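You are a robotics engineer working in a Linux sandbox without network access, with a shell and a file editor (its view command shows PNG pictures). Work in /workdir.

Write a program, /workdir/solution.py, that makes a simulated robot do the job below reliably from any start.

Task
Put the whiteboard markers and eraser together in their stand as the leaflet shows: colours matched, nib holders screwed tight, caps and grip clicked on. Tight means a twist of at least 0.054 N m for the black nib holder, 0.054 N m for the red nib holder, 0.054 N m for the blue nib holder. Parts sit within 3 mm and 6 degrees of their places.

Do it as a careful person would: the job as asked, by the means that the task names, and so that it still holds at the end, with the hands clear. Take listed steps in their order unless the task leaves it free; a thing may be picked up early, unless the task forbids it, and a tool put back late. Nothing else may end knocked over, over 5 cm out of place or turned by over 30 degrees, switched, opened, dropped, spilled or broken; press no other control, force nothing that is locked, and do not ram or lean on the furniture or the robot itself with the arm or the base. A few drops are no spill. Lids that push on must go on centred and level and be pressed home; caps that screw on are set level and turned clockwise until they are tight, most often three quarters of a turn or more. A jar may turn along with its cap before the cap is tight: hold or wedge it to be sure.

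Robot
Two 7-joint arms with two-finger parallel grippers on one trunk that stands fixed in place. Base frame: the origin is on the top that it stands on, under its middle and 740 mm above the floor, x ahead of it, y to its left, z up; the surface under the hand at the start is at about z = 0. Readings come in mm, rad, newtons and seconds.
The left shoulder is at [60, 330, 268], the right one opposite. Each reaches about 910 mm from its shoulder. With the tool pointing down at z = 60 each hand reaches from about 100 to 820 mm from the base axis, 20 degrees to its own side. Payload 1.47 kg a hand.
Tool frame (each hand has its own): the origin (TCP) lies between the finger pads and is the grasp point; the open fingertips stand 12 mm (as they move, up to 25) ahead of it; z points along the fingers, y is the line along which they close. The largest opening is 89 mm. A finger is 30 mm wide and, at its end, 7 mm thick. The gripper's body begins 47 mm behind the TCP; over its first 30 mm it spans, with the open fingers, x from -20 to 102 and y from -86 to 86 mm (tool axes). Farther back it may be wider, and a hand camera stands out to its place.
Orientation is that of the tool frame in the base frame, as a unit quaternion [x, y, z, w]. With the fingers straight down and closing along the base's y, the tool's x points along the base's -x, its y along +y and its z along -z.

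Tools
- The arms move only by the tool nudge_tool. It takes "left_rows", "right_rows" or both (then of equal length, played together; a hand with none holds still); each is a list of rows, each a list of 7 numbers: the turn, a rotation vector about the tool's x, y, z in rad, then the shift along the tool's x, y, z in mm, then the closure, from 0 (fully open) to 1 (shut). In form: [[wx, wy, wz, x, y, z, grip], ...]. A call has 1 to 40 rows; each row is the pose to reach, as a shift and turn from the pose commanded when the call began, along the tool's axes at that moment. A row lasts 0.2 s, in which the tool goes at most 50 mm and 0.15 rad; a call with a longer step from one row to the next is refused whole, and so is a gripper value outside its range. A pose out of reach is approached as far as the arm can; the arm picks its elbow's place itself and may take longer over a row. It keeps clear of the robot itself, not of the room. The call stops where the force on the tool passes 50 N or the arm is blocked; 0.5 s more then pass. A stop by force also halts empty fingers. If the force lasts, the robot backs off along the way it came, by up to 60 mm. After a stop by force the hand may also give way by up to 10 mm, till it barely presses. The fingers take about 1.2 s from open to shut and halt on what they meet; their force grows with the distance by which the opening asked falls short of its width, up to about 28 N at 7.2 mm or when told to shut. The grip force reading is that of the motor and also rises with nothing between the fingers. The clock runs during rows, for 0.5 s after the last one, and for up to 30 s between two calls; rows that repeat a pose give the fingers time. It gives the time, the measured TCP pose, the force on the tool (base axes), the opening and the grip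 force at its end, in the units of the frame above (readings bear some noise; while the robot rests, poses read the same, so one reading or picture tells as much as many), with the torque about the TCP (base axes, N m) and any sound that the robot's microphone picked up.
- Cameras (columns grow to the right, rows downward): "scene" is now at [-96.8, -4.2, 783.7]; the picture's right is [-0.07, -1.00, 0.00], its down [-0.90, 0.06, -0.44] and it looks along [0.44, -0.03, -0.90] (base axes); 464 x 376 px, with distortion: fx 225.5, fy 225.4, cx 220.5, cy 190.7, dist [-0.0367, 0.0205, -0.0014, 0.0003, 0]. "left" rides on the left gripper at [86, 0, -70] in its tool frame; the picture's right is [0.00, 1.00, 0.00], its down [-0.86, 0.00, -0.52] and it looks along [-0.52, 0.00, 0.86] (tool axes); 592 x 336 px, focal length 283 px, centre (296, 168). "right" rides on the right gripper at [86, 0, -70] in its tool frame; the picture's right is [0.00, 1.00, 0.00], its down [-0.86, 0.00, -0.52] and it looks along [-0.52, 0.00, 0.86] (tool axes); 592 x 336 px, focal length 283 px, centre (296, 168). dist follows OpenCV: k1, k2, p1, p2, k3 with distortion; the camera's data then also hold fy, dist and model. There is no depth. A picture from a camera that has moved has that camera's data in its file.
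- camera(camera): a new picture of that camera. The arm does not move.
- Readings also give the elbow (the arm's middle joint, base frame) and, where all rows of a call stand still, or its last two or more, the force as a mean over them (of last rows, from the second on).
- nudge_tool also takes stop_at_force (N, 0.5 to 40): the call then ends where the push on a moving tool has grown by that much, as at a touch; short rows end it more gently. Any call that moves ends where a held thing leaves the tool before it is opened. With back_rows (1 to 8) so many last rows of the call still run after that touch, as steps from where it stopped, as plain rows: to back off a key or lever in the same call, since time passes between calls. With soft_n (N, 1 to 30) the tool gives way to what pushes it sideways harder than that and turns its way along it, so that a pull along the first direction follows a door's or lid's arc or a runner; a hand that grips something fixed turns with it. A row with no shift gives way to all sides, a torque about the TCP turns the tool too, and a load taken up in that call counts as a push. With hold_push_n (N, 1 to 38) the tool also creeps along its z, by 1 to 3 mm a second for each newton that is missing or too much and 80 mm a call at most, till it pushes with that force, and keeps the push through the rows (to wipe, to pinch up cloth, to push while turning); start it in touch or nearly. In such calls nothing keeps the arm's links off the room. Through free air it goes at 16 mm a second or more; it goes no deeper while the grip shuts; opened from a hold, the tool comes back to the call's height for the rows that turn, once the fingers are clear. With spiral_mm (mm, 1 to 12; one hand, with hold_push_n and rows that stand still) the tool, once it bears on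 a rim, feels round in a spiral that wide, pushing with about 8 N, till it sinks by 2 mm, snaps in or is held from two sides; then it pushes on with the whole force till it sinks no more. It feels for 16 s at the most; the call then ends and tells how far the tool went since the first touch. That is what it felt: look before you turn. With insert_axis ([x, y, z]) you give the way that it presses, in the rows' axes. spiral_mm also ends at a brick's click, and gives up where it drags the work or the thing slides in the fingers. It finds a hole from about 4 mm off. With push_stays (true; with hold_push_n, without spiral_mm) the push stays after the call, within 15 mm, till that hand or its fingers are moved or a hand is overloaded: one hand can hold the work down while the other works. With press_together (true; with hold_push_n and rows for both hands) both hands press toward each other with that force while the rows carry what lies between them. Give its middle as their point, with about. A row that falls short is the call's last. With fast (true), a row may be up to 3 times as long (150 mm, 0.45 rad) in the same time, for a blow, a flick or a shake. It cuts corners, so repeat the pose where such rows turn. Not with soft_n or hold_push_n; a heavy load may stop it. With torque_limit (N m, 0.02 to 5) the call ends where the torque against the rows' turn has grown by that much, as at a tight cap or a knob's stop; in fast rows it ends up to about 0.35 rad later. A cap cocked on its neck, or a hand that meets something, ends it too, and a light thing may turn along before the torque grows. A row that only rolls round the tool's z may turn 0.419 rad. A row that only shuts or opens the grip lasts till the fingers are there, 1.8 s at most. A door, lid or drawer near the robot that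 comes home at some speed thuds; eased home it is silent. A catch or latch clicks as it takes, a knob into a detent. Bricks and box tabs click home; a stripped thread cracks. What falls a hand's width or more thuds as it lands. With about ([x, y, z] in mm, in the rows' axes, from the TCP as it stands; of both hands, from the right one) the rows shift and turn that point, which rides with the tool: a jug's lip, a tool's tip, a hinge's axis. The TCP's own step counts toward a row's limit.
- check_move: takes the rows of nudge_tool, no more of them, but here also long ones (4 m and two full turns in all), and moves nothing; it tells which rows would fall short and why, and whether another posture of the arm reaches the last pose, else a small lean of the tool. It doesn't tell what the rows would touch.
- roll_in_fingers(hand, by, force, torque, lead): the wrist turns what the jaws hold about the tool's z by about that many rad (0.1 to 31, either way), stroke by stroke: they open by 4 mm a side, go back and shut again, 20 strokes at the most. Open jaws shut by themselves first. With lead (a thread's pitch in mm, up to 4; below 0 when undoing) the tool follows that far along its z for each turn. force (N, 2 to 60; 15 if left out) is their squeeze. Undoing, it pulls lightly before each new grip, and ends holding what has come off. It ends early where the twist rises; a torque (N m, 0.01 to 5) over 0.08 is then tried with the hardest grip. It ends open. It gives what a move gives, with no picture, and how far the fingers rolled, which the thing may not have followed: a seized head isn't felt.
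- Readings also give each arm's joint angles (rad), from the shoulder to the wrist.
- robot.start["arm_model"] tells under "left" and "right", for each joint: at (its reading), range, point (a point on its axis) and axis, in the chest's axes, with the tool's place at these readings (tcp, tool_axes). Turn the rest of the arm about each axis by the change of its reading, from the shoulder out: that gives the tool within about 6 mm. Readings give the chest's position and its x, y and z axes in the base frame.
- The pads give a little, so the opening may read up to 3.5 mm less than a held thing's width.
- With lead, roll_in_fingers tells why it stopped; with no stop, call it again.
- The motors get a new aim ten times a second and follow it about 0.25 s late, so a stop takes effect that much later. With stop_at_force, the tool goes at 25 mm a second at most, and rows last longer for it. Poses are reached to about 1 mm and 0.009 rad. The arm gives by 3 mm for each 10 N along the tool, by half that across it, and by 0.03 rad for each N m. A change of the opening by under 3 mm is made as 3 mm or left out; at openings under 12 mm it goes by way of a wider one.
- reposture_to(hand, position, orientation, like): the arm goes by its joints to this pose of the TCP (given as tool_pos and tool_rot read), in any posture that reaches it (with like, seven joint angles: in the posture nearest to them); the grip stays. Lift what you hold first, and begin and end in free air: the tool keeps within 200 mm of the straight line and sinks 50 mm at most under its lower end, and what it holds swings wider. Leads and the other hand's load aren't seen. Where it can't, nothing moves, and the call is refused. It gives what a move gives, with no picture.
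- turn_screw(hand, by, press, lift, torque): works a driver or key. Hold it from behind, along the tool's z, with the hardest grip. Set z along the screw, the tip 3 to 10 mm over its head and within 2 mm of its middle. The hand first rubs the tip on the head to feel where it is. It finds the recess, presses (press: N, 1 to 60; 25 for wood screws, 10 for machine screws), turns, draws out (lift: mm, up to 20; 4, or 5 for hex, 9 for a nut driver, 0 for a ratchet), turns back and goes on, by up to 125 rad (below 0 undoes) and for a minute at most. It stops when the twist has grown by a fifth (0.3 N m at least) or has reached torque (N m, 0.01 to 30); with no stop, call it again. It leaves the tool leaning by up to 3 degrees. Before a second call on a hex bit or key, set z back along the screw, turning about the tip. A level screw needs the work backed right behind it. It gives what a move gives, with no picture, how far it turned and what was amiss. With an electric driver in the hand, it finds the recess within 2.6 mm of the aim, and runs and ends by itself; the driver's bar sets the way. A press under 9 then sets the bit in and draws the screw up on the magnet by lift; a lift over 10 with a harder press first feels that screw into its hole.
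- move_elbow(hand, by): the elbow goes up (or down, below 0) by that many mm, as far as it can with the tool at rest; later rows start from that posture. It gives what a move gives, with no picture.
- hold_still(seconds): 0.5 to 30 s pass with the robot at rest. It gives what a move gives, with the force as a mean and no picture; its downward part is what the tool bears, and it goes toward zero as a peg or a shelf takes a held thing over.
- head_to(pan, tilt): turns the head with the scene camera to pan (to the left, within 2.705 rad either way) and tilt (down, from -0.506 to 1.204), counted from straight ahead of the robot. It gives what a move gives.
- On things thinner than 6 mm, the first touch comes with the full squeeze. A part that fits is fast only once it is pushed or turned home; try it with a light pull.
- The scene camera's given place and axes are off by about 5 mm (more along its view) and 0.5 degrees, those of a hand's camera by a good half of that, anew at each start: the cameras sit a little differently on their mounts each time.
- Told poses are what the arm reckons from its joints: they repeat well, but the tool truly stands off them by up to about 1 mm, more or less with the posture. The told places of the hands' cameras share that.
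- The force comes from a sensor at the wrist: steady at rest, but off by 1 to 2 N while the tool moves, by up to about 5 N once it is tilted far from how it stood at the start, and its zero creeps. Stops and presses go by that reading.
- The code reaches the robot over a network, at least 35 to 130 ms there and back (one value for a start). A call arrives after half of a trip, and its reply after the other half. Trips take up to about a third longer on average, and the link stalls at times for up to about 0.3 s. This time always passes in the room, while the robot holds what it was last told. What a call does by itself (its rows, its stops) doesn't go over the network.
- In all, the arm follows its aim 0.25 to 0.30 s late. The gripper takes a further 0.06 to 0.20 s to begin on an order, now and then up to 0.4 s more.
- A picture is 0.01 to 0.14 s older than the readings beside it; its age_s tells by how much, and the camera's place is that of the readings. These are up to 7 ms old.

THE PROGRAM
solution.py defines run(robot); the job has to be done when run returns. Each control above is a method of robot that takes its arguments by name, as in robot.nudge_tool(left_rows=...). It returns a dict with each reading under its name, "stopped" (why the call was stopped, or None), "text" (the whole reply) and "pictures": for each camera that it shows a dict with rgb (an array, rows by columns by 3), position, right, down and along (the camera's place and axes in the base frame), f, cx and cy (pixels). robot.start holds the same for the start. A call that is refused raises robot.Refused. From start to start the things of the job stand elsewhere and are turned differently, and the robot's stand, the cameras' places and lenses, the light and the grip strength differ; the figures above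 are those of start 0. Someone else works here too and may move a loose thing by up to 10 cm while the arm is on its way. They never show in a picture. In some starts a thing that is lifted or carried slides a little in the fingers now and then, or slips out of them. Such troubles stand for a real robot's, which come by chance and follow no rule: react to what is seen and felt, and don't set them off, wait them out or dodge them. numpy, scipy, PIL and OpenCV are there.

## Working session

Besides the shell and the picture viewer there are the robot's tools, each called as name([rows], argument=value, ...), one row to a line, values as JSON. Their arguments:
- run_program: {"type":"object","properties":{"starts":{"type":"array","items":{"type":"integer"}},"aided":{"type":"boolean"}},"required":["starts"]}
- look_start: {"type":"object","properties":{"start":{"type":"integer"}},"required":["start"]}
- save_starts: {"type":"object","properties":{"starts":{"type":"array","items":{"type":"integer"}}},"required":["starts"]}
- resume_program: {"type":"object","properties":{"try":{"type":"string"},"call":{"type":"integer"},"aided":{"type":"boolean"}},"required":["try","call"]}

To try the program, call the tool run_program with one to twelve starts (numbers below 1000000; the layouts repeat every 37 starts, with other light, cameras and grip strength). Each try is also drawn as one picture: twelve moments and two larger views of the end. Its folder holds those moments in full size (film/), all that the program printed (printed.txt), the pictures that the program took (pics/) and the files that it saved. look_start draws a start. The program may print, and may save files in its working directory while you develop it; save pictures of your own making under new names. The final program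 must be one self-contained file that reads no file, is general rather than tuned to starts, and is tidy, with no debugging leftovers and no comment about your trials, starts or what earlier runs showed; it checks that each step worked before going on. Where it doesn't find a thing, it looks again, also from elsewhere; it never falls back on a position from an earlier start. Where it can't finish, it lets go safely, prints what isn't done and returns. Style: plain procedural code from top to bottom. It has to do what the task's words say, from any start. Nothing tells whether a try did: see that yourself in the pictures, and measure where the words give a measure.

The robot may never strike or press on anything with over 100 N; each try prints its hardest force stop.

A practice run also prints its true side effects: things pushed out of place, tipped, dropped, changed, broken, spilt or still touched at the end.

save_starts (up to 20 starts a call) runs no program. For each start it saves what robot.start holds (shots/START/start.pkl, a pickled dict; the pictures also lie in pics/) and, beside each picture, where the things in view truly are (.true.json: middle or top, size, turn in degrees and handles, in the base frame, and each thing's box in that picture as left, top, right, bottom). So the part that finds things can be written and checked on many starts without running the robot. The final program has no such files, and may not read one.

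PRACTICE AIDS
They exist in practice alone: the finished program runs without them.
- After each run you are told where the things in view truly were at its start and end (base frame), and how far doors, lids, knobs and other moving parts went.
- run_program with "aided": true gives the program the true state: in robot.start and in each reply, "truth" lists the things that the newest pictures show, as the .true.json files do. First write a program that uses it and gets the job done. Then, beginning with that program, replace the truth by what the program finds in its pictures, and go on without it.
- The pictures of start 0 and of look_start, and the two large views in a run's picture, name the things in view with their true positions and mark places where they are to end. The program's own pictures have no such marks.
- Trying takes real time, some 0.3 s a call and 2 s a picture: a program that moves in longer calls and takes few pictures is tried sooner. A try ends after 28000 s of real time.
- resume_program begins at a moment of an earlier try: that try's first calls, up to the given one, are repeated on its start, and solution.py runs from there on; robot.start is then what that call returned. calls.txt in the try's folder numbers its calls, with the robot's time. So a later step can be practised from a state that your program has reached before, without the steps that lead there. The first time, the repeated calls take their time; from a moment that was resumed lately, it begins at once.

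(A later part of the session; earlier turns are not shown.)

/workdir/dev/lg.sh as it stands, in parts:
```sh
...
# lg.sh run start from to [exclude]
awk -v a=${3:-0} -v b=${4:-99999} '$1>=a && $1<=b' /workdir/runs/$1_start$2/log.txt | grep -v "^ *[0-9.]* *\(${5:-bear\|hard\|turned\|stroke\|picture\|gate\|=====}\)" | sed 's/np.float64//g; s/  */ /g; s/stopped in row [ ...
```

run_program(starts=[335,349,350,367,417,419,421,422,425,426], aided=true)

```text
start 335: the program ran to its end; ended at 1134 s after 735 calls; force stops 0; side effects: none; picture: runs/050_start335/film.png
truly, at the start (base frame, mm): marker stand middle [262.0, 80.0, 18.0], turned -87.0 degrees; black marker barrel middle [245.0, 366.0, 48.0], turned -106.0 degrees; black ink cartridge middle [283.0, 297.0, 49.0], turned -106.0 degrees; red marker barrel middle [229.0, 313.0, 48.0], turned -106.0 degrees; red ink cartridge middle [314.0, 402.0, 49.0], turned -106.0 degrees; blue marker barrel middle [261.0, 418.0, 48.0], turned -106.0 degrees; blue ink cartridge middle [299.0, 350.0, 49.0], turned -106.0 degrees; felt pad middle [411.0, 86.0, 9.0], turned -159.0 degrees; black nib holder middle [204.0, -290.0, 9.0], turned -76.0 degrees; black marker cap middle [195.0, -205.0, 11.0], turned -133.0 degrees; red nib holder middle [261.0, -195.0, 9.0], turned 86.0 degrees; red marker cap middle [273.0, -307.0, 11.0], turned -6.0 degrees; blue nib holder middle [343.0, -353.0, 9.0], turned -92.0 degrees; blue marker cap middle [91.0, 9.0, 11.0], turned 20.0 degrees; eraser grip middle [413.0, -55.0, 10.0], turned 1.0 degrees; refill rack middle [272.0, 358.0, 15.0], turned -106.0 degrees
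truly, at the end (base frame, mm): marker stand middle [258.0, 83.0, 18.0], turned -87.0 degrees; black marker barrel middle [260.0, 204.0, 51.0], turned 28.0 degrees; red marker barrel middle [263.0, 146.0, 51.0], turned 93.0 degrees; blue marker barrel middle [266.0, 88.0, 51.0], turned 45.0 degrees; felt pad middle [262.0, -4.0, 40.0], turned -87.0 degrees; black marker cap middle [260.0, 204.0, 123.0], turned -164.0 degrees; red marker cap middle [263.0, 146.0, 123.0], turned 24.0 degrees; blue nib holder middle [266.0, 88.0, 110.0], turned 144.0 degrees; blue marker cap middle [266.0, 88.0, 123.0], turned -54.0 degrees; eraser grip middle [262.0, -4.0, 55.0], turned -87.0 degrees
The markers and the eraser are together in their stand.

start 349: the program ran to its end; ended at 1081 s after 709 calls; force stops 0; side effects: none; picture: runs/050_start349/film.png
truly, at the start (base frame, mm): marker stand middle [192.0, -29.0, 18.0], turned 133.0 degrees; black marker barrel middle [385.0, 165.0, 48.0], turned -82.0 degrees; black ink cartridge middle [449.0, 119.0, 49.0], turned -82.0 degrees; red marker barrel middle [393.0, 111.0, 48.0], turned -82.0 degrees; red ink cartridge middle [433.0, 228.0, 49.0], turned -82.0 degrees; blue marker barrel middle [377.0, 220.0, 48.0], turned -82.0 degrees; blue ink cartridge middle [441.0, 174.0, 49.0], turned -82.0 degrees; felt pad middle [432.0, -143.0, 9.0], turned 69.0 degrees; black marker cap middle [382.0, -271.0, 11.0], turned 101.0 degrees; red nib holder middle [251.0, -411.0, 9.0], turned -70.0 degrees; red marker cap middle [449.0, -259.0, 11.0], turned 179.0 degrees; blue nib holder middle [302.0, -262.0, 9.0], turned 118.0 degrees; blue marker cap middle [293.0, -351.0, 11.0], turned -173.0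 degrees; eraser grip middle [372.0, -477.0, 10.0], turned 42.0 degrees; refill rack middle [413.0, 170.0, 15.0], turned -82.0 degrees; leaflet middle [599.0, 55.0, 133.0], turned -88.0 degrees
truly, at the end (base frame, mm): marker stand middle [191.0, -29.0, 18.0], turned 133.0 degrees; black marker barrel middle [268.0, -121.0, 51.0], turned 62.0 degrees; red marker barrel middle [228.0, -79.0, 51.0], turned 107.0 degrees; blue marker barrel middle [188.0, -37.0, 51.0], turned 59.0 degrees; felt pad middle [131.0, 35.0, 40.0], turned 133.0 degrees; black marker cap middle [268.0, -121.0, 123.0], turned 109.0 degrees; red nib holder middle [228.0, -79.0, 110.0], turned -13.0 degrees; red marker cap middle [228.0, -79.0, 123.0], turned 137.0 degrees; blue nib holder middle [188.0, -37.0, 110.0], turned -139.0 degrees; blue marker cap middle [188.0, -37.0, 123.0], turned 4.0 degrees; eraser grip middle [131.0, 35.0, 55.0], turned 133.0 degrees
The markers and the eraser are together in their stand.

start 350: the program ran to its end; ended at 1111 s after 708 calls; force stops 0; side effects: none; picture: runs/050_start350/film.png
truly, at the start (base frame, mm): marker stand middle [271.0, -41.0, 18.0], turned 80.0 degrees; black marker barrel middle [241.0, 268.0, 48.0], turned -73.0 degrees; black ink cartridge middle [311.0, 232.0, 49.0], turned -73.0 degrees; red marker barrel middle [257.0, 216.0, 48.0], turned -73.0 degrees; red ink cartridge middle [279.0, 337.0, 49.0], turned -73.0 degrees; blue marker barrel middle [225.0, 321.0, 48.0], turned -73.0 degrees; blue ink cartridge middle [295.0, 285.0, 49.0], turned -73.0 degrees; felt pad middle [408.0, 0.0, 9.0], turned -2.0 degrees; black nib holder middle [173.0, -287.0, 9.0], turned -49.0 degrees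; black marker cap middle [347.0, -279.0, 11.0], turned 164.0 degrees; red nib holder middle [52.0, -194.0, 9.0], turned -89.0 degrees; red marker cap middle [106.0, -23.0, 11.0], turned -132.0 degrees; blue nib holder middle [167.0, -224.0, 9.0], turned -125.0 degrees; blue marker cap middle [319.0, -339.0, 11.0], turned 88.0 degrees; eraser grip middle [491.0, -218.0, 10.0], turned 46.0 degrees; leaflet middle [630.0, 89.0, 133.0], turned -79.0 degrees
truly, at the end (base frame, mm): marker stand middle [270.0, -41.0, 18.0], turned 80.0 degrees; black marker barrel middle [241.0, -158.0, 51.0], turned 80.0 degrees; red marker barrel middle [251.0, -101.0, 51.0], turned 90.0 degrees; blue marker barrel middle [261.0, -44.0, 51.0], turned 124.0 degrees; felt pad middle [285.0, 45.0, 40.0], turned 80.0 degrees; black nib holder middle [241.0, -158.0, 110.0], turned 180.0 degrees; black marker cap middle [241.0, -158.0, 123.0], turned 149.0 degrees; red nib holder middle [251.0, -101.0, 110.0], turned -122.0 degrees; red marker cap middle [251.0, -101.0, 123.0], turned 144.0 degrees; blue nib holder middle [261.0, -44.0, 110.0], turned -99.0 degrees; blue marker cap middle [261.0, -44.0, 123.0], turned 158.0 degrees; eraser grip middle [285.0, 45.0, 55.0], turned 80.0 degrees
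The markers and the eraser are together in their stand.

start 367: the program ran to its end; ended at 1298 s after 808 calls; force stops 0; side effects: none; picture: runs/050_start367/film.png
truly, at the start (base frame, mm): marker stand middle [200.0, -194.0, 18.0], turned 106.0 degrees; black marker barrel middle [143.0, 159.0, 48.0], turned -84.0 degrees; black ink cartridge middle [205.0, 110.0, 49.0], turned -84.0 degrees; red marker barrel middle [150.0, 104.0, 48.0], turned -84.0 degrees; red ink cartridge middle [193.0, 219.0, 49.0], turned -84.0 degrees; blue marker barrel middle [137.0, 213.0, 48.0], turned -84.0 degrees; blue ink cartridge middle [199.0, 165.0, 49.0], turned -84.0 degrees; felt pad middle [359.0, -60.0, 9.0], turned 159.0 degrees; black nib holder middle [370.0, -292.0, 9.0], turned 93.0 degrees; black marker cap middle [268.0, -443.0, 11.0], turned -62.0 degrees; red nib holder middle [206.0, -404.0, 9.0], turned 10.0 degrees; red marker cap middle [137.0, -407.0, 11.0], turned -158.0 degrees; blue nib holder middle [446.0, -261.0, 9.0], turned 4.0 degrees; blue marker cap middle [330.0, -568.0, 11.0], turned 63.0 degrees; eraser grip middle [410.0, -439.0, 10.0], turned 149.0 degrees; leaflet middle [599.0, -215.0, 133.0], turned -90.0 degrees
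truly, at the end (base frame, mm): marker stand middle [200.0, -194.0, 18.0], turned 106.0 degrees; black marker barrel middle [225.0, -312.0, 51.0], turned -178.0 degrees; red marker barrel middle [209.0, -256.0, 51.0], turned 68.0 degrees; blue marker barrel middle [193.0, -200.0, 51.0], turned 113.0 degrees; felt pad middle [175.0, -109.0, 40.0], turned 106.0 degrees; black marker cap middle [225.0, -312.0, 123.0], turned -90.0 degrees; red marker cap middle [209.0, -256.0, 123.0], turned 36.0 degrees; blue nib holder middle [193.0, -200.0, 110.0], turned -175.0 degrees; blue marker cap middle [193.0, -200.0, 123.0], turned 106.0 degrees; eraser grip middle [175.0, -109.0, 55.0], turned -74.0 degrees
The markers and the eraser are together in their stand.

start 417: the program ran to its end; ended at 1073 s after 718 calls; force stops 0; side effects: none; picture: runs/050_start417/film.png
truly, at the start (base frame, mm): marker stand middle [269.0, -17.0, 18.0], turned -96.0 degrees; black marker barrel middle [285.0, 238.0, 48.0], turned -58.0 degrees; black ink cartridge middle [361.0, 221.0, 49.0], turned -58.0 degrees; red marker barrel middle [314.0, 191.0, 48.0], turned -58.0 degrees; red ink cartridge middle [303.0, 314.0, 49.0], turned -58.0 degrees; blue marker barrel middle [255.0, 284.0, 48.0], turned -58.0 degrees; blue ink cartridge middle [332.0, 267.0, 49.0], turned -58.0 degrees; felt pad middle [397.0, 84.0, 9.0], turned 38.0 degrees; black nib holder middle [205.0, -241.0, 9.0], turned -40.0 degrees; black marker cap middle [343.0, -229.0, 11.0], turned -88.0 degrees; red nib holder middle [273.0, -306.0, 9.0], turned -89.0 degrees; red marker cap middle [124.0, -161.0, 11.0], turned -165.0 degrees; blue nib holder middle [164.0, -60.0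, 9.0], turned 137.0 degrees; blue marker cap middle [456.0, -169.0, 11.0], turned 157.0 degrees; eraser grip middle [395.0, -405.0, 10.0], turned -46.0 degrees; leaflet middle [594.0, 91.0, 133.0], turned -90.0 degrees
truly, at the end (base frame, mm): marker stand middle [267.0, -2.0, 18.0], turned -96.0 degrees; black marker barrel middle [287.0, 117.0, 51.0], turned 100.0 degrees; red marker barrel middle [281.0, 61.0, 51.0], turned 107.0 degrees; blue marker barrel middle [277.0, 16.0, 71.0], turned 132.0 degrees; felt pad middle [259.0, -89.0, 40.0], turned -96.0 degrees; black nib holder middle [287.0, 117.0, 110.0], turned 123.0 degrees; black marker cap middle [287.0, 117.0, 123.0], turned -32.0 degrees; red nib holder middle [281.0, 63.0, 110.0], turned 161.0 degrees; red marker cap middle [281.0, 63.0, 123.0], turned -154.0 degrees; blue nib holder middle [278.0, 37.0, 126.0], turned 144.0 degrees; blue marker cap middle [279.0, 42.0, 138.0], turned 163.0 degrees; eraser grip middle [259.0, -89.0, 55.0], turned -96.0 degrees
Not done: blue cap

start 419: the program ran to its end; ended at 1109 s after 700 calls; force stops 0; side effects: none; picture: runs/050_start419/film.png
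truly, at the start (base frame, mm): marker stand middle [260.0, 248.0, 18.0], turned -89.0 degrees; black marker barrel middle [144.0, 538.0, 48.0], turned -87.0 degrees; black ink cartridge middle [202.0, 486.0, 49.0], turned -87.0 degrees; red marker barrel middle [146.0, 483.0, 48.0], turned -87.0 degrees; red ink cartridge middle [197.0, 596.0, 49.0], turned -87.0 degrees; blue marker barrel middle [141.0, 593.0, 48.0], turned -87.0 degrees; blue ink cartridge middle [200.0, 541.0, 49.0], turned -87.0 degrees; felt pad middle [436.0, -21.0, 9.0], turned 99.0 degrees; black nib holder middle [438.0, 169.0, 9.0], turned 78.0 degrees; black marker cap middle [265.0, 26.0, 11.0], turned 63.0 degrees; red nib holder middle [357.0, 228.0, 9.0], turned -87.0 degrees; red marker cap middle [430.0, 87.0, 11.0], turned -116.0 degrees; blue nib holder middle [171.0, -86.0, 9.0], turned -90.0 degrees; blue marker cap middle [346.0, 372.0, 11.0], turned 64.0 degrees; eraser grip middle [72.0, 170.0, 10.0], turned -64.0 degrees; refill rack middle [172.0, 540.0, 15.0], turned -87.0 degrees
truly, at the end (base frame, mm): marker stand middle [259.0, 246.0, 18.0], turned -89.0 degrees; black marker barrel middle [265.0, 366.0, 51.0], turned -7.0 degrees; red marker barrel middle [266.0, 308.0, 51.0], turned 77.0 degrees; blue marker barrel middle [267.0, 250.0, 51.0], turned 8.0 degrees; felt pad middle [260.0, 157.0, 40.0], turned -89.0 degrees; black nib holder middle [265.0, 366.0, 110.0], turned 145.0 degrees; black marker cap middle [265.0, 366.0, 123.0], turned 76.0 degrees; red marker cap middle [266.0, 308.0, 123.0], turned -94.0 degrees; blue nib holder middle [267.0, 250.0, 110.0], turned 90.0 degrees; blue marker cap middle [267.0, 250.0, 123.0], turned -89.0 degrees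; eraser grip middle [260.0, 157.0, 55.0], turned -89.0 degrees
The markers and the eraser are together in their stand.

start 421: the program ran to its end; ended at 986 s after 657 calls; force stops 0; side effects: none; picture: runs/050_start421/film.png
truly, at the start (base frame, mm): marker stand middle [275.0, 50.0, 18.0], turned -90.0 degrees; black marker barrel middle [365.0, 273.0, 48.0], turned -92.0 degrees; black ink cartridge middle [419.0, 216.0, 49.0], turned -92.0 degrees; red marker barrel middle [363.0, 218.0, 48.0], turned -92.0 degrees; red ink cartridge middle [423.0, 326.0, 49.0], turned -92.0 degrees; blue marker barrel middle [367.0, 328.0, 48.0], turned -92.0 degrees; blue ink cartridge middle [421.0, 271.0, 49.0], turned -92.0 degrees; felt pad middle [79.0, -157.0, 9.0], turned -30.0 degrees; black nib holder middle [235.0, -183.0, 9.0], turned -152.0 degrees; black marker cap middle [202.0, 49.0, 11.0], turned 178.0 degrees; red nib holder middle [422.0, 63.0, 9.0], turned 152.0 degrees; red marker cap middle [352.0, -113.0, 11.0], turned -93.0 degrees; blue nib holder middle [358.0, -382.0, 9.0], turned -41.0 degrees; blue marker cap middle [434.0, -204.0, 11.0], turned -133.0 degrees; eraser grip middle [126.0, -44.0, 10.0], turned 88.0 degrees; leaflet middle [627.0, -20.0, 133.0], turned -80.0 degrees
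truly, at the end (base frame, mm): marker stand middle [274.0, 50.0, 18.0], turned -90.0 degrees; black marker barrel middle [281.0, 170.0, 51.0], turned 123.0 degrees; red marker barrel middle [282.0, 112.0, 51.0], turned 123.0 degrees; blue marker barrel middle [282.0, 54.0, 51.0], turned 77.0 degrees; felt pad middle [273.0, -37.0, 40.0], turned 90.0 degrees; black marker cap middle [281.0, 170.0, 123.0], turned 176.0 degrees; red marker cap middle [282.0, 112.0, 123.0], turned -24.0 degrees; blue nib holder middle [282.0, 54.0, 110.0], turned -176.0 degrees; blue marker cap middle [282.0, 54.0, 123.0], turned -25.0 degrees; eraser grip middle [273.0, -37.0, 55.0], turned 90.0 degrees
The markers and the eraser are together in their stand.

start 422: the program ran to its end; ended at 1262 s after 762 calls; force stops 0; side effects: none; picture: runs/050_start422/film.png
truly, at the start (base frame, mm): marker stand middle [270.0, 80.0, 18.0], turned -88.0 degrees; black ink cartridge middle [283.0, 337.0, 49.0], turned -90.0 degrees; felt pad middle [373.0, 173.0, 9.0], turned 114.0 degrees; black nib holder middle [124.0, 21.0, 9.0], turned 144.0 degrees; black marker cap middle [281.0, -215.0, 11.0], turned 156.0 degrees; red nib holder middle [408.0, -167.0, 9.0], turned -104.0 degrees; red marker cap middle [453.0, -56.0, 11.0], turned 102.0 degrees; blue nib holder middle [384.0, -27.0, 9.0], turned -63.0 degrees; blue marker cap middle [176.0, -268.0, 11.0], turned 41.0 degrees; eraser grip middle [203.0, -177.0, 10.0], turned 108.0 degrees; leaflet middle [600.0, 227.0, 133.0], turned -99.0 degrees; refill rack middle [255.0, 392.0, 15.0], turned -90.0 degrees
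truly, at the end (base frame, mm): marker stand middle [270.0, 80.0, 18.0], turned -88.0 degrees; black marker barrel middle [273.0, 201.0, 51.0], turned 75.0 degrees; red marker barrel middle [275.0, 143.0, 51.0], turned 98.0 degrees; blue marker barrel middle [277.0, 85.0, 51.0], turned 31.0 degrees; felt pad middle [273.0, -7.0, 40.0], turned -88.0 degrees; black marker cap middle [273.0, 201.0, 123.0], turned -174.0 degrees; red marker cap middle [275.0, 143.0, 123.0], turned -175.0 degrees; blue nib holder middle [277.0, 85.0, 110.0], turned 151.0 degrees; blue marker cap middle [277.0, 85.0, 123.0], turned 46.0 degrees; eraser grip middle [273.0, -7.0, 55.0], turned 92.0 degrees
The markers and the eraser are together in their stand.

start 425: the program ran to its end; ended at 1782 s after 1055 calls; force stops 0; side effects: none; picture: runs/050_start425/film.png
truly, at the start (base frame, mm): marker stand middle [287.0, 88.0, 18.0], turned -82.0 degrees; black marker barrel middle [330.0, 410.0, 48.0], turned -60.0 degrees; black ink cartridge middle [406.0, 391.0, 49.0], turned -60.0 degrees; red marker barrel middle [358.0, 363.0, 48.0], turned -60.0 degrees; red ink cartridge middle [351.0, 486.0, 49.0], turned -60.0 degrees; blue marker barrel middle [302.0, 458.0, 48.0], turned -60.0 degrees; blue ink cartridge middle [378.0, 439.0, 49.0], turned -60.0 degrees; felt pad middle [399.0, -54.0, 9.0], turned 74.0 degrees; black nib holder middle [187.0, -32.0, 9.0], turned 118.0 degrees; black marker cap middle [508.0, -232.0, 11.0], turned 152.0 degrees; red nib holder middle [183.0, -182.0, 9.0], turned -46.0 degrees; red marker cap middle [318.0, -113.0, 11.0], turned -111.0 degrees; blue nib holder middle [392.0, 185.0, 9.0], turned 148.0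 degrees; blue marker cap middle [404.0, 35.0, 11.0], turned -75.0 degrees; eraser grip middle [138.0, 124.0, 10.0], turned -143.0 degrees; refill rack middle [354.0, 424.0, 15.0], turned -60.0 degrees
truly, at the end (base frame, mm): marker stand middle [289.0, 83.0, 18.0], turned -84.0 degrees; black marker barrel middle [284.0, 203.0, 51.0], turned 37.0 degrees; red marker barrel middle [290.0, 146.0, 51.0], turned 85.0 degrees; blue ink cartridge middle [381.0, 440.0, 49.0], turned -59.0 degrees; felt pad middle [299.0, -4.0, 40.0], turned 97.0 degrees; black marker cap middle [284.0, 203.0, 123.0], turned 177.0 degrees; red nib holder middle [290.0, 146.0, 110.0], turned 154.0 degrees; red marker cap middle [290.0, 146.0, 123.0], turned -59.0 degrees; blue nib holder middle [392.0, 185.0, 9.0], turned 148.0 degrees; blue marker cap middle [238.0, -298.0, 11.0], turned 58.0 degrees; eraser grip middle [299.0, -4.0, 55.0], turned 97.0 degrees
Not done: blue barrel, blue cartridge, blue nib holder, blue cap

start 426: the program ran to its end; ended at 1086 s after 719 calls; force stops 0; side effects: none; picture: runs/050_start426/film.png
truly, at the start (base frame, mm): marker stand middle [264.0, -157.0, 18.0], turned -90.0 degrees; black marker barrel middle [364.0, 155.0, 48.0], turned -102.0 degrees; black ink cartridge middle [407.0, 90.0, 49.0], turned -102.0 degrees; red marker barrel middle [353.0, 101.0, 48.0], turned -102.0 degrees; red ink cartridge middle [430.0, 197.0, 49.0], turned -102.0 degrees; blue marker barrel middle [376.0, 209.0, 48.0], turned -102.0 degrees; blue ink cartridge middle [419.0, 143.0, 49.0], turned -102.0 degrees; felt pad middle [398.0, -167.0, 9.0], turned 3.0 degrees; black nib holder middle [361.0, -248.0, 9.0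], turned -166.0 degrees; black marker cap middle [225.0, -350.0, 11.0], turned 38.0 degrees; red nib holder middle [155.0, -78.0, 9.0], turned 117.0 degrees; red marker cap middle [404.0, -331.0, 11.0], turned 65.0 degrees; blue marker cap middle [186.0, -189.0, 11.0], turned 99.0 degrees; eraser grip middle [298.0, -458.0, 10.0], turned 104.0 degrees; leaflet middle [587.0, -20.0, 133.0], turned -94.0 degrees; refill rack middle [391.0, 149.0, 15.0], turned -102.0 degrees
truly, at the end (base frame, mm): marker stand middle [264.0, -157.0, 18.0], turned -90.0 degrees; black marker barrel middle [271.0, -37.0, 51.0], turned 48.0 degrees; red marker barrel middle [271.0, -95.0, 51.0], turned 78.0 degrees; blue marker barrel middle [272.0, -153.0, 51.0], turned 52.0 degrees; felt pad middle [264.0, -245.0, 40.0], turned -89.0 degrees; black marker cap middle [271.0, -37.0, 123.0], turned -31.0 degrees; red nib holder middle [271.0, -95.0, 110.0], turned 172.0 degrees; red marker cap middle [271.0, -95.0, 123.0], turned 152.0 degrees; blue nib holder middle [272.0, -153.0, 110.0], turned 173.0 degrees; blue marker cap middle [272.0, -153.0, 123.0], turned 168.0 degrees; eraser grip middle [264.0, -245.0, 55.0], turned -89.0 degrees
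The markers and the eraser are together in their stand.
```

```bash
cd /workdir; cat dev/lg.sh; sed -n '/===== blue cap/,/===== pad/p' runs/050_start417/log.txt | sed 's/np.float64//g; s/  */ /g' | grep -v "bear\|follow rack" | cut -c1-140 | head -70
```

```text
#!/bin/bash
# lg.sh run start from to [exclude]
awk -v a=${3:-0} -v b=${4:-99999} '$1>=a && $1<=b' /workdir/runs/$1_start$2/log.txt | grep -v "^ *[0-9.]* *\(${5:-bear\|hard\|turned\|stroke\|picture\|gate\|=====}\)" | sed 's/np.float64//g; s/  */ /g; s/stopped in row [0-9]* //; s/; the commanded pose is now the measured one//; s/nudge_tool//' | cut -c1-${W:-130} | awk '{k=$2 $3 $4; if(k==p && $2=="find"){n++; next} if(n) print "   (+" n ")"; n=0; p=k; print}'
 770.8 ===== blue cap
 788.1 picture 38 right
 788.1 hollow blue cap 0.33 0.81
 788.1 noted blue cap ['[ 0. 0.1 -0.5]'] r 186 oriented 
 788.1 plan blue cap right (0.2, (0.52), (0.59))
 799.4 picture 39 right
 799.4 follow stand [0.32 2.68] 0.1 sup 0.92 agr 0.86 sight 0.36 r 364 steep 0.25
 799.4 hollow blue cap -0.39 -0.71
 799.4 noted blue cap ['[-1.6 -1.1 -0.5]'] r 163 oriented 
 805.4 gripped blue cap right 20.8 [-0.24 0.23 0.29] [0.9 0.9 0.4]
 812.9 picture 40 right
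 812.9 follow stand [-0.46 1.01] 0.4 sup 1.00 agr 1.00 sight 0.24 r 249 steep 0.99
 812.9 noted pad ['[-1.1 -2.1 -2. ]'] r 330 oriented [-0. -0. 1.]
 818.9 down cap True [ 0.26 0.58 -1.41] [-0.2 0.2 1.2] 20.8
 825.4 picture 41 right
 825.4 follow stand [0.07 0.06] -0.1 sup 1.00 agr 1.00 sight 0.66 r 259 steep 0.94
 825.4 shown blue cap 1.00
 831.4 press blue cap [ 0.47 -0.22 1.1 ] [-0.5 0.1 0.6]
 836.3 * nudge_tool None ['heard: snap']
 841.7 ===== pad
```

```bash
cd /workdir; sed -n '/===== blue barrel/,/===== black cartridge/p' runs/050_start425/log.txt | sed 's/np.float64//g; s/  */ /g' | grep -v "bear\|follow" | cut -c1-150 | head -60
```

```text
 190.5 ===== blue barrel
 190.5 find 1 rack spot [300. 400. 10.] doubt 1635
 198.1 picture 19 left
 198.1 search rack 0.34 [380. 384.] []
 198.1 find 1 rack spot [450. 300. 10.] doubt 1479
 202.2 picture 20 left
 202.2 search rack 0.72 [360. 424.] [array([0.6 , 0.85, 0.85])]
 202.2 plan blue barrel left (0.0, (0.33), (0.3))
 207.3 picture 21 left
 213.4 gripped blue barrel left 0.0 [-0.39 0.01 0.2 ] [-0.2 0.1 0. ]
 216.7 find 1 blue barrel spot [400. 325. 10.] doubt 1611
 219.9 picture 22 left
 219.9 shown blue barrel 0.00
 219.9 find 1 blue barrel spot [400. 550. 10.] doubt 1515
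 224.0 picture 23 left
 224.0 find 1 blue barrel spot [225. 325. 10.] doubt 1364
 226.2 picture 24 left
 226.2 shown blue barrel 0.00
 226.2 noted blue barrel ['[ 105.5 -447.2 -37.5]'] r 524 
 226.2 gone blue cap [408.57 20.31 10.5 ]
 226.2 plan blue barrel None (0.0, (0.33), (0.3))
 231.8 picture 25 left
 231.8 tracked blue barrel 0.528052805280528 0.9967105263157895
 231.8 noted blue barrel ['[ 108.3 -447.6 -37.5]'] r 159 
 231.8 noted blue cap ['[ 2.3 0.8 -0.5]'] r 170 
 238.7 gripped blue barrel left 20.5 [ 0.16 0.06 -0.6 ] [-0.3 0.2 0. ]
 240.7 hold blue barrel [-460.09 -13.3 33. ] -90 w 20.5 nudge_tool
 243.7 hold blue barrel [-460.18 -13.33 32.7 ] -90 w 20.5 reposture_to
 245.1 hold blue barrel [-460.32 -13.57 32.6 ] -90 w 20.5 reposture_to
 246.7 hold blue barrel [-547.26 -317.09 31.07] -90 w 20.5 reposture_to
 248.3 hold blue barrel [-363.72 -678.17 34.76] -90 w 20.5 reposture_to
 248.3 picture 26 left
 248.3 bare 0.000 17228.0
 251.6 hold blue barrel [-369.7 -674.58 -18.68] -90 w 20.5 nudge_tool
 253.8 hold blue barrel [-369.44 -674.7 -38.48] -90 w 20.5 nudge_tool
 256.6 laid blue barrel [ 223.45 -287.35 10.5 ]
 256.6 plan blue barrel right (0.0, (0.45), (0.49))
 277.9 picture 27 right
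 277.9 shown blue barrel 0.06
 277.9 shown blue barrel 0.06
 277.9 tracked blue barrel 0.5045045045045045 0.9955156950672646
 277.9 noted blue barrel ['[ -44. -768. -37.5]'] r 169 
 277.9 hollow blue cap 1.30 0.86
 277.9 noted blue cap ['[-0.4 2.7 -0.5]'] r 193 oriented 
 285.6 gripped blue barrel right 0.0 [0.7 0.47 0.79] [0.2 0. 0.5]
 288.9 find 1 blue barrel spot [ 250. -275. 10.] doubt 1609
 309.7 picture 28 left
 309.7 noted blue cap ['[ 1. 2. -0.5]'] r 260 oriented 
 309.7 noted red nib holder ['[2.2 1.1 0.1]'] r 318 
 309.7 find 1 blue barrel spot [ 75. -150. 10.] doubt 1452
 314.8 picture 29 left
 314.8 noted red nib holder ['[2.9 1.9 0.1]'] r 260 
 314.8 noted black nib holder ['[0.2 2.1 0.1]'] r 315 
 314.8 find 1 blue barrel spot [ 375. -450. 10.] doubt 1364
 331.4 picture 30 right
 331.4 find 1 blue barrel spot [ 575. -200. 10.] doubt 1194
 334.6 picture 31 right
 334.6 find 1 blue barrel spot [125. 75. 10.] doubt 1023
 340.3 picture 32 right
 340.3 find 1 blue barrel spot [ 25. -375. 10.] doubt 885
```

```bash
cd /workdir; sed -n '/===== pad/,$p' runs/050_start417/log.txt | sed 's/np.float64//g; s/  */ /g' | grep -v "bear\|follow rack" | cut -c1-140 | head -70
```

```text
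 841.7 ===== pad
 841.7 plan pad left (0.0, (0.29), (0.46))
 855.8 picture 42 left
 855.8 follow stand [-0.11 -1.33] -0.2 sup 0.98 agr 1.00 sight 0.23 r 278 steep 0.47
 855.8 hollow pad -0.74 -0.89
 855.8 noted pad ['[-1.2 -2. -2. ]'] r 180 oriented [ 0. -0. 1.]
 861.5 gripped pad left 44.0 [0.28 0.13 0.53] [0.2 0. 0. ]
 870.0 picture 43 left
 870.0 follow stand [-1.61 0.36] -0.1 sup 0.85 agr 0.93 sight 0.32 r 207 steep 0.56
 873.6 felt True 0.5 [0. 0.2 0.5]
 877.8 down pad True [0.46 0.72 3.5 ] [0. 0.5 0.4] 44.0
 878.8 tap -0.4 [ 259.9 -103.9] [-1.9 7.5 7.6]
 880.4 tap -0.3 [ 259.6 -104. ] [-1.5 5.1 6.9]
 882.0 tap 0.2 [ 260.5 -107.1] [-1.2 1.3 6.6]
 883.6 tap -2.6 [ 260.3 -103.8] [ 0.7 -0.5 -1.1]
 884.6 down pad True [1.16 0.52 0.2 ] [0. 0. 0.7] 44.0
 887.4 picture 44 left
 887.4 follow stand [0.09 0.3 ] -0.0 sup 0.97 agr 0.99 sight 0.83 r 229 steep 0.67
 887.4 shown pad 0.35
 887.4 ===== grip
 887.4 plan grip right (0.0, (0.45), (0.55))
 902.8 picture 45 right
 902.8 hollow grip -0.39 -0.88
 902.8 noted grip ['[-0.7 -1.8 0. ]'] r 178 oriented [ 0. -0. 1.]
 909.5 gripped grip right 44.4 [-0.39 0.31 -0.27] [-0.1 0.5 1. ]
 911.3 hold grip [-53.39 -1.98 -0.47] -0 w 44.4 nudge_tool
 913.8 hold grip [-52.99 -1.53 -1.31] 1 w 44.4 reposture_to
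 914.6 hold grip [-52.41 -2.4 -1.69] 1 w 44.4 nudge_tool
 915.4 hold grip [-52.77 -2.14 -1.56] 2 w 44.4 nudge_tool
 917.5 hold grip [-50.17 0.9 -16.22] 21 w 44.0 nudge_tool
 918.3 hold grip [-49.12 0.36 -17.39] 24 w 44.0 nudge_tool
 919.1 hold grip [-49.64 0.98 -18.08] 24 w 44.0 nudge_tool
 919.1 picture 46 right
 919.1 follow stand [ 0.01 -3.39] 0.2 sup 0.23 agr 0.39 sight 0.26 r 215 steep 0.59
 920.2 hold grip [-48.94 0.31 -17.39] 24 w 44.0 nudge_tool
 921.8 hold grip [-48.19 0.47 -20.09] 25 w 44.0 nudge_tool
 921.8 felt True 10.5 [-0.1 0.7 0. ]
 922.6 hold grip [-48.45 1.2 -20.43] 27 w 44.0 nudge_tool
 923.4 hold grip [-48.6 0.51 -20.41] 27 w 44.0 nudge_tool
 925.0 hold grip [-48.13 0.33 -21.06] 28 w 44.0 nudge_tool
 925.0 down grip True [ 0.54 -0.06 3.9 ] [ 0. -0.1 -0.4] 44.0
 926.0 hold grip [-48.47 0.32 -20.75] 28 w 44.0 nudge_tool
 926.0 tap -2.3 [ 260.2 -104.2] [0.2 0.3 3.8]
 926.8 hold grip [-48.36 0.96 -20.07] 28 w 44.0 nudge_tool
 928.3 hold grip [-48.36 0.95 -20.87] 28 w 44.0 nudge_tool
 928.3 down grip True [ 0.14 -0.36 -2.9 ] [0.1 0. 0. ] 44.0
 946.0 picture 47 left
 946.0 follow stand [-16.48 -3.19] 0.2 sup 0.87 agr 0.98 sight 0.61 r 239 steep 0.70
 946.0 picture 48 left
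 946.0 follow stand [ 0.02 -0.03] 0.0 sup 0.87 agr 0.96 sight 0.63 r 251 steep 0.66
 946.0 shown grip 0.67
 948.0 picture 49 left
 948.0 follow stand [0.71 0.03] 0.0 sup 0.87 agr 0.98 sight 0.70 r 238 steep 0.70
 948.0 shown grip 0.66
 953.8 press grip [-0.33 -0.42 3.8 ] [ 0. -0.2 0.8]
 969.0 picture 50 left
 969.0 follow stand [-4.47 -0.17] -0.1 sup 0.95 agr 0.89 sight 0.43 r 239 steep 0.70
 969.0 shown grip 0.62
 972.7 picture 51 left
 972.7 follow stand [3.18 0.33] -0.0 sup 0.98 agr 0.96 sight 0.89 r 288 steep 0.67
 972.7 shown grip 0.65
 975.4 picture 52 left
 975.4 follow stand [ 1.35 -0.2 ] 0.0 sup 0.88 agr 0.97 sight 0.93 r 244 steep 0.71
 983.8 gripped grip left 45.2 [-0.01 -0.37 0.13] [ 0. -0.1 -0.3]
 985.6 hold grip [-33.11 -0.66 -0.81] 5 w 45.2 nudge_tool
 987.1 hold grip [-33.5 -0.24 -0.48] 5 w 45.2 reposture_to
 989.9 hold grip [-33.39 -0.84 -0.51] 5 w 45.2 reposture_to
 989.9 picture 53 left
 989.9 follow stand [ 0.73 -2.88] -0.7 sup 0.95 agr 0.99 sight 0.21 r 230 steep 0.56
 989.9 bare 0.000 6498.0
```

```bash
cd /workdir; W=150 dev/lg.sh 050 425 0 192 'bear\|hard\|turned\|stroke\|gate\|noted\|hollow' | head -80
```

```text
 0.0 calibrate left 0.95 [ 2.58 1.9 -5.29]
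 0.0 calibrate right 0.89 [ 1.61 1.02 -1.96]
 0.0 leaflet 0.84
 0.0 find 2 stand spot [325. 0. 10.] doubt 1700
 7.2 picture 1 right
 7.2 search stand 0.97 [288. 88.] [array([0.99, 0.99, 1. ])]
 7.2 search rack 0.36 [356. -12.] []
 7.2 find 1 rack spot [275. 100. 10.] doubt 1442
   (+1)
 12.2 picture 2 right
 12.2 follow stand [-0.76 -0.31] 0.2 sup 1.00 agr 0.95 sight 0.23 r 433 steep 0.82
 12.2 search rack 0.43 [364. -32.] []
 12.2 find 1 rack spot [225. 225. 10.] doubt 1254
 17.5 picture 3 right
 17.5 follow stand [-0.02 1.6 ] 0.2 sup 1.00 agr 0.99 sight 0.96 r 395 steep 0.74
 17.5 search rack 0.72 [312. 388.] [array([0.62, 0.8 , 0.91])]
 17.5 find 2 red nib holder spot [300. -75. 10.] doubt 1618
 26.1 picture 4 right
 26.1 follow stand [-2.52 1.28] 0.2 sup 0.99 agr 1.00 sight 0.59 r 438 steep 0.66
 26.1 find 1 black cap spot [200. 125. 10.] doubt 1362
 30.2 picture 5 right
 30.2 follow stand [-3.12 -0.17] 0.5 sup 0.98 agr 0.99 sight 0.85 r 378 steep 0.94
 30.2 find 1 black cap spot [ 575. -175. 10.] doubt 1238
 34.8 picture 6 right
 34.8 ===== black barrel
 34.8 plan black barrel left (0.0, (0.48), (0.72))
 47.6 picture 7 left
 47.6 follow stand [-2.24 0.96] 0.2 sup 1.00 agr 1.00 sight 0.06 r 442 steep 0.37
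 47.6 follow rack [6.67 1.96] -8.9 sup 0.55 agr 0.64 sight 0.83 r 201 steep 0.85
 54.6 gripped black barrel left 20.9 [-0.32 -0.46 -0.2 ] [-1.4 -0.1 -0.2]
 56.4 hold black barrel [-0.6 0.18 23.8 ] 1 w 20.9 
 58.1 hold black barrel [-0.6 -0.22 23.4 ] 1 w 20.9 reposture_to
 59.4 hold black barrel [-0.79 -0.01 23.3 ] 1 w 20.9 reposture_to
 61.8 hold black barrel [-0.9 -0.14 23.2 ] 1 w 20.9 
 65.4 hold black barrel [ 3.04 0.09 23.53] -0 w 20.5 reposture_to
 67.8 hold black barrel [ 3.06 0.19 23.6 ] 7 w 20.5 reposture_to
 67.8 picture 8 left
 67.8 follow stand [3.69 2.91] -0.8 sup 0.99 agr 0.99 sight 0.43 r 374 steep 0.43
 67.8 bare 0.056 15091.0
 72.8 hold black barrel [ 3.21 -0.04 23.39] 7 w 20.5 
 74.0 hold black barrel [ 3.21 -0.13 23.39] 7 w 20.5 
 75.8 hold black barrel [ 2.96 0.28 23.7 ] 7 w 20.5 
 79.8 hold black barrel [ 3.98 0.08 23.18] 7 w 20.5 reposture_to
 81.5 hold black barrel [ 3.84 0.09 24.02] 8 w 20.5 
 82.3 hold black barrel [ 2.91 -0.29 23.49] 7 w 20.5 
 82.3 picture 9 left
 82.3 follow stand [3.96 3.55] -1.0 sup 0.89 agr 0.92 sight 0.32 r 416 steep 0.38
 82.3 bare 0.055 15333.0
 87.2 hold black barrel [ 3.42 -0.01 23.39] 7 w 20.5 
 88.3 hold black barrel [ 3.29 -0.07 23.39] 7 w 20.5 
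 89.4 hold black barrel [ 3.12 -0.31 23.21] 7 w 20.5 
 93.0 hold black barrel [ 3.04 -0.25 23.31] 7 w 20.5 reposture_to
 95.3 hold black barrel [ 3.26 -0.25 23.81] 7 w 20.5 reposture_to
 95.3 picture 10 left
 95.3 bare 0.055 14859.0
 99.4 hold black barrel [ 2.8 -0.02 23.21] 7 w 20.5 
 100.5 hold black barrel [ 2.9 -0.05 23.21] 7 w 20.5 
 101.5 hold black barrel [ 3.4 -0.68 23.88] 7 w 20.5 
 105.0 hold black barrel [ 3.57 0.44 22.59] 6 w 20.5 reposture_to
 105.0 picture 11 left
 105.0 follow stand [2.74 5.41] -0.7 sup 0.96 agr 0.99 sight 0.53 r 353 steep 0.46
 105.0 follow rack [ 4.05 -0.32] -7.9 sup 0.68 agr 1.00 sight 0.64 r 289 steep 0.58
 105.0 bare 0.053 14993.0
 110.8 hold black barrel [ 2.94 0.52 22.92] 7 w 20.5 
 112.0 hold black barrel [ 2.52 0.52 22.91] 6 w 20.5 
 113.0 hold black barrel [ 3.12 -0.27 23.41] 6 w 20.5 
 113.0 LAST RESORT black barrel [439.8 289.6 133.7]
 115.9 hold black barrel [ 2.61 0.34 22.71] 6 w 20.5 
 119.3 find 1 black barrel spot [450. 300. 10.] doubt 1610
 122.7 picture 12 left
 122.7 follow stand [ 1.68 -4.13] 0.1 sup 0.94 agr 0.68 sight 0.21 r 452 steep 0.40
 122.7 follow rack [-1.79 -1.28] 1.1 sup 0.63 agr 0.93 sight 0.35 r 347 steep 0.54
 122.7 shown black barrel 0.88
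 122.7 shown black barrel 0.88
 122.7 on end black barrel ['[-0.8 0.1 -0. ]']
 122.7 plan black barrel left (0.0, (0.07), (0.57))
 128.1 picture 13 left
 128.1 follow stand [ 1.32 -5. ] -0.2 sup 0.93 agr 0.91 sight 0.27 r 372 steep 0.43
 128.1 follow rack [0.76 0.31] -0.4 sup 0.52 agr 0.64 sight 0.52 r 275 steep 0.61
 128.1 shown black barrel 0.92
```

```bash
cd /workdir; cat dev/truthlib.py src/05_debug.py; cat dev/t_v.py; python3 dev/t_v.py 050_start417 "[45,46,47,50,52,55]" 1 2
```

```text
def truth_name(n):
    n=n.replace('marker ','').replace('ink ','').replace('felt ','').replace('eraser ','').replace('refill ','')
    return n
def truth_pose(t):
    n=truth_name(t['name']);c=t['centre'];y=np.radians(t['yaw']);k=kind_of(n)
    if k=='leaflet': return n,shift(c[0],c[1])@spin(y+np.pi/2)@shift(-96.5)
    if k in BLOCK or t['tilt']<30: return n,shift(c[0],c[1],t['foot_top_z'][0])@spin(y)
    return n,lying(n,c,y+(np.pi if k=='cap' else 0))
def load_truth(ts):
    return dict(truth_pose(t) for t in ts)
import pickle, time, sys  # dbg
import numpy as np  # dbg
np.set_printoptions(precision=2, suppress=True, linewidth=200)  # dbg
LOG = open("log.txt", "w")  # dbg
def note(*words): print("%6.1f" % now.get("time", 0), *words, file=LOG, flush=True)  # dbg
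SHOTS = [0]  # dbg
def keep_picture(camera, picture): SHOTS[0] += 1; note("picture", SHOTS[0], camera); pickle.dump(dict(now={k: v for k, v in now.items() if k not in ("text", "arm_model")}, camera=camera, picture=dict(picture, rgb=cv2.imencode(".png", picture["rgb"])[1]), things=dict(things), held=dict(held), room=dict(room), done=list(done), seated=list(seated), oriented=set(oriented), slots=dict(slots), racked=list(racked), mounting=dict(mounting), truth=TRUTH[0]), open("v%03d.pkl" % SHOTS[0], "wb"))  # dbg
TRUTH = [None]  # dbg
CHOICE = [None]  # dbg
ROBOT = [None]  # dbg
def TWIST(name): return [(t["name"][-6:], t["yaw"], t["foot_top_z"], t["tilt"]) for t in TRUTH[0] or [] if t["name"] in (name, colour_of(name) + " marker barrel")]  # dbg
def HOLD(hand):  # dbg
    name, grasp = held[hand]; mine = tool_of(hand) @ grasp  # dbg
    for t in [t for t in TRUTH[0] or [] if truth_name(t["name"]) == name]:  # dbg
        off = tool_of(hand)[:3, :3].T @ (np.array(t["centre"]) - middle_of(name, mine)); tilt = t["tilt"] - np.degrees(np.arccos(np.clip(mine[2, 2], -1, 1)))  # dbg
        if np.linalg.norm(off) > 3 or abs(tilt) > 3.5: return "%s %.0f w %.1f" % (off, tilt, width_of(hand))  # dbg
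SCORES, SHADE, ON_END = [None], [None], [None]  # dbg
def OFF(name): return [str((middle_of(name) - t["centre"]).round(1)) for t in TRUTH[0] or [] if truth_name(t["name"]) == name] or "?"  # dbg
def FINAL():  # dbg
    T = load_truth(TRUTH[0] or []); things.update({k: T[k] for k in T if k == "stand"})  # dbg
    return " ".join("%s %.1f/%.1f" % (n, np.linalg.norm((T[n] - seat_of(n))[:2, 3]), (T[n] - seat_of(n))[2, 3]) for n in T if n in PARTS and distance(T[n], seat_of(n)) > 2.2), len(T)  # dbg
# t_v.py run ids [scale] [cols] : picture with believed (yellow), truth (green) and refit (magenta) stand, plus believed parts
import sys
exec(open('/workdir/dev/env.py').read())
run=sys.argv[1]; ids=eval(sys.argv[2]); sc=float(sys.argv[3]) if len(sys.argv)>3 else 1; cols=int(sys.argv[4]) if len(sys.argv)>4 else 2
ims=[]
for i in ids:
    v,d,T=loadx(f'/workdir/runs/{run}/v{i:03d}.pkl')
    items=[]
    for n in things:
        if n not in('leaflet',) and not (n=='rack' and not racked): items.append((shape_of(n),things[n],(0,255,255)))
    for h,(n,g) in held.items(): items.append((shape_of(n),tool_of(h)@g,(255,255,0)))
    if 'stand' in things:
        p,s,a,si=match_holder(v,'stand',things['stand']); items.append((shape_of('stand'),p,(255,0,255)))
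        if 'stand' in T: print(i,'believed-true',(inverse(T['stand'])@things['stand'])[:2,3],'fit-true',(inverse(T['stand'])@p)[:2,3],'%.2f %.2f %.2f'%(s,a,si))
    ims.append(show(v,items,sc))
sheet(ims,cols,labels=ids)
45 believed-true [ 0.32 -0.09] fit-true [ 0.32 -0.09] 0.00 1.00 0.00
46 believed-true [15.03  3.46] fit-true [15.05  0.08] 0.23 0.39 0.26
47 believed-true [15.03  3.46] fit-true [-1.45  0.26] 0.87 0.98 0.61
50 believed-true [-0.72  0.26] fit-true [-5.19  0.07] 0.95 0.89 0.43
52 believed-true [-2.01  0.42] fit-true [-0.66  0.23] 0.88 0.97 0.93
55 believed-true [ 0.08 -2.65] fit-true [ 0.28 -0.85] 0.90 0.92 0.31
```

View /workdir/view/a.png

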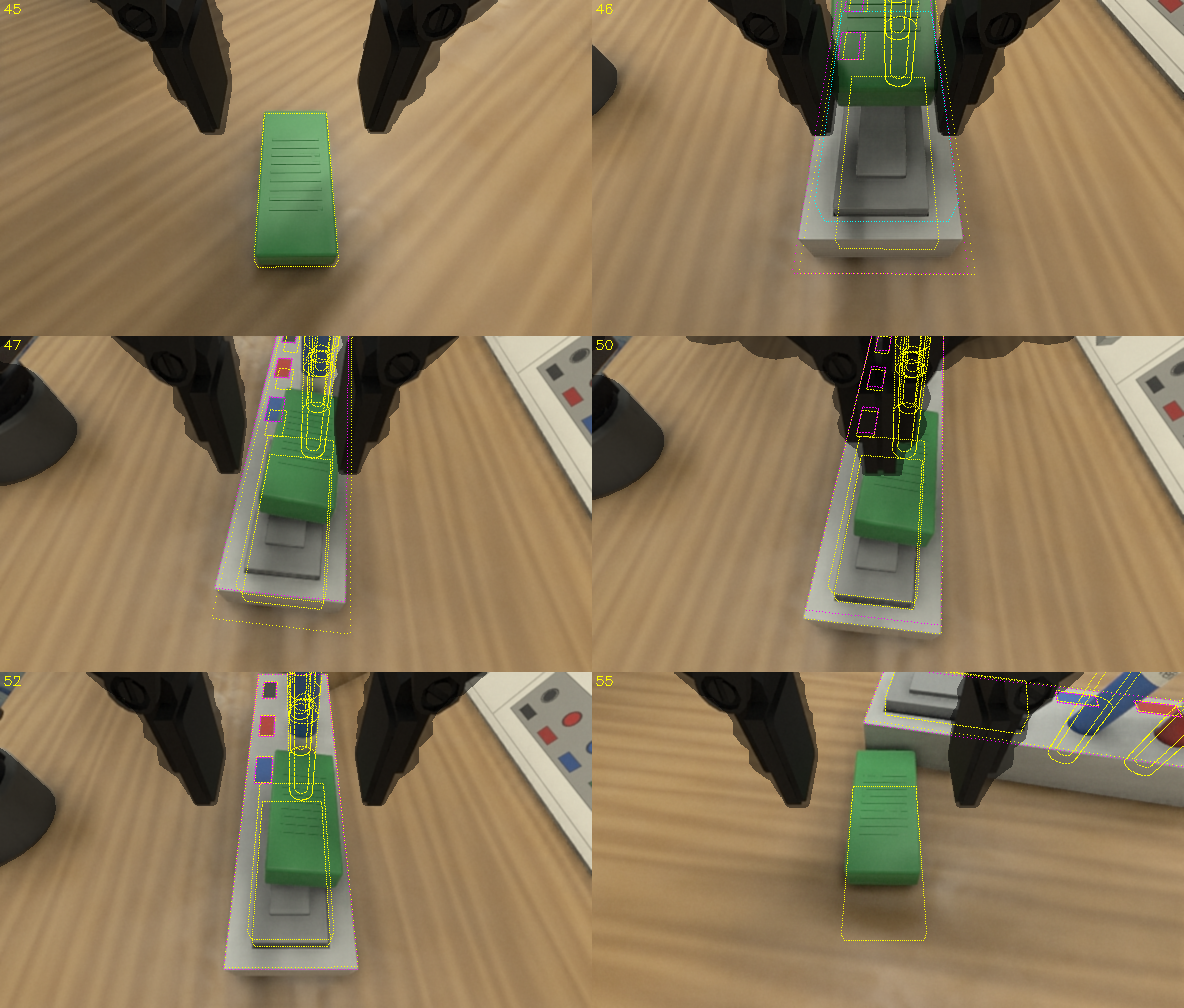

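```bash
cd /workdir; python3 dev/t_v.py 050_start425 "[3,5,7,11,20,21]" 1 2 >/dev/null; grep -h "shown grip" runs/04[5-9]*/log.txt runs/050*/log.txt | awk '{print $4}' | sort -n | uniq -c | awk '{printf "%s:%s ", $2,$1}'; echo;  grep -h "search rack" runs/04[5-9]*/log.txt runs/050*/log.txt | grep array | sed 's/.*search rack//; s/array//g' | awk '{print $1, $(NF-2), $(NF-1), $NF}' | tr -d '[](),' | sort | tr '\n' ';'
```

```text
0.00:6 0.62:1 0.65:1 0.66:1 0.67:1 0.90:1 0.93:1 0.94:1 1.00:85 
0.51 0.65 0.83 0.47;0.57 0.94 0.5 ;0.61 0.79 0.79 0.99;0.62 0.92 0.7 ;0.63 0.89 0.99 0.63;0.64 0.96 0.7 ;0.65  0.7 ;0.65 0.74 0.82 0.99;0.65 0.78 0.96 0.85;0.68 0.92 0.7 ;0.72  0.85 0.85;0.72 0.8  0.91;0.72 0.87 0.99 0.65;0.72 1.  0.71;0.73 0.75 0.97 0.52;0.74 0.64 0.86 0.97;0.74 0.79 0.96 0.88;0.75 0.65 0.86 0.97;0.76 0.67 0.79 0.93;0.76 1.  0.66;0.77 1.  0.69;0.78 0.76 0.95 0.85;0.78 0.82 0.92 0.84;0.79 0.72 0.83 0.93;0.79 1.  0.85;0.80 1.  0.61;0.81 0.84 0.96 0.73;0.81 0.88 0.99 0.81;0.82 1.  0.91;0.83 0.91 0.99 0.91;0.83 1.  0.72;0.85 0.75 0.93 0.93;0.85 1.  0.89;0.86 0.98 0.8 ;0.88 0.84 0.97 0.82;0.88 1.  0.83;0.93 0.86 1. ;0.94 0.97 1. ;0.98 0.88 0.99 0.99;0.98 0.94 1. ;0.99  1. ;0.99 0.99 1. ;0.99 1.  0.99;0.99 1.  0.99;0.99 1.  0.99;
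```

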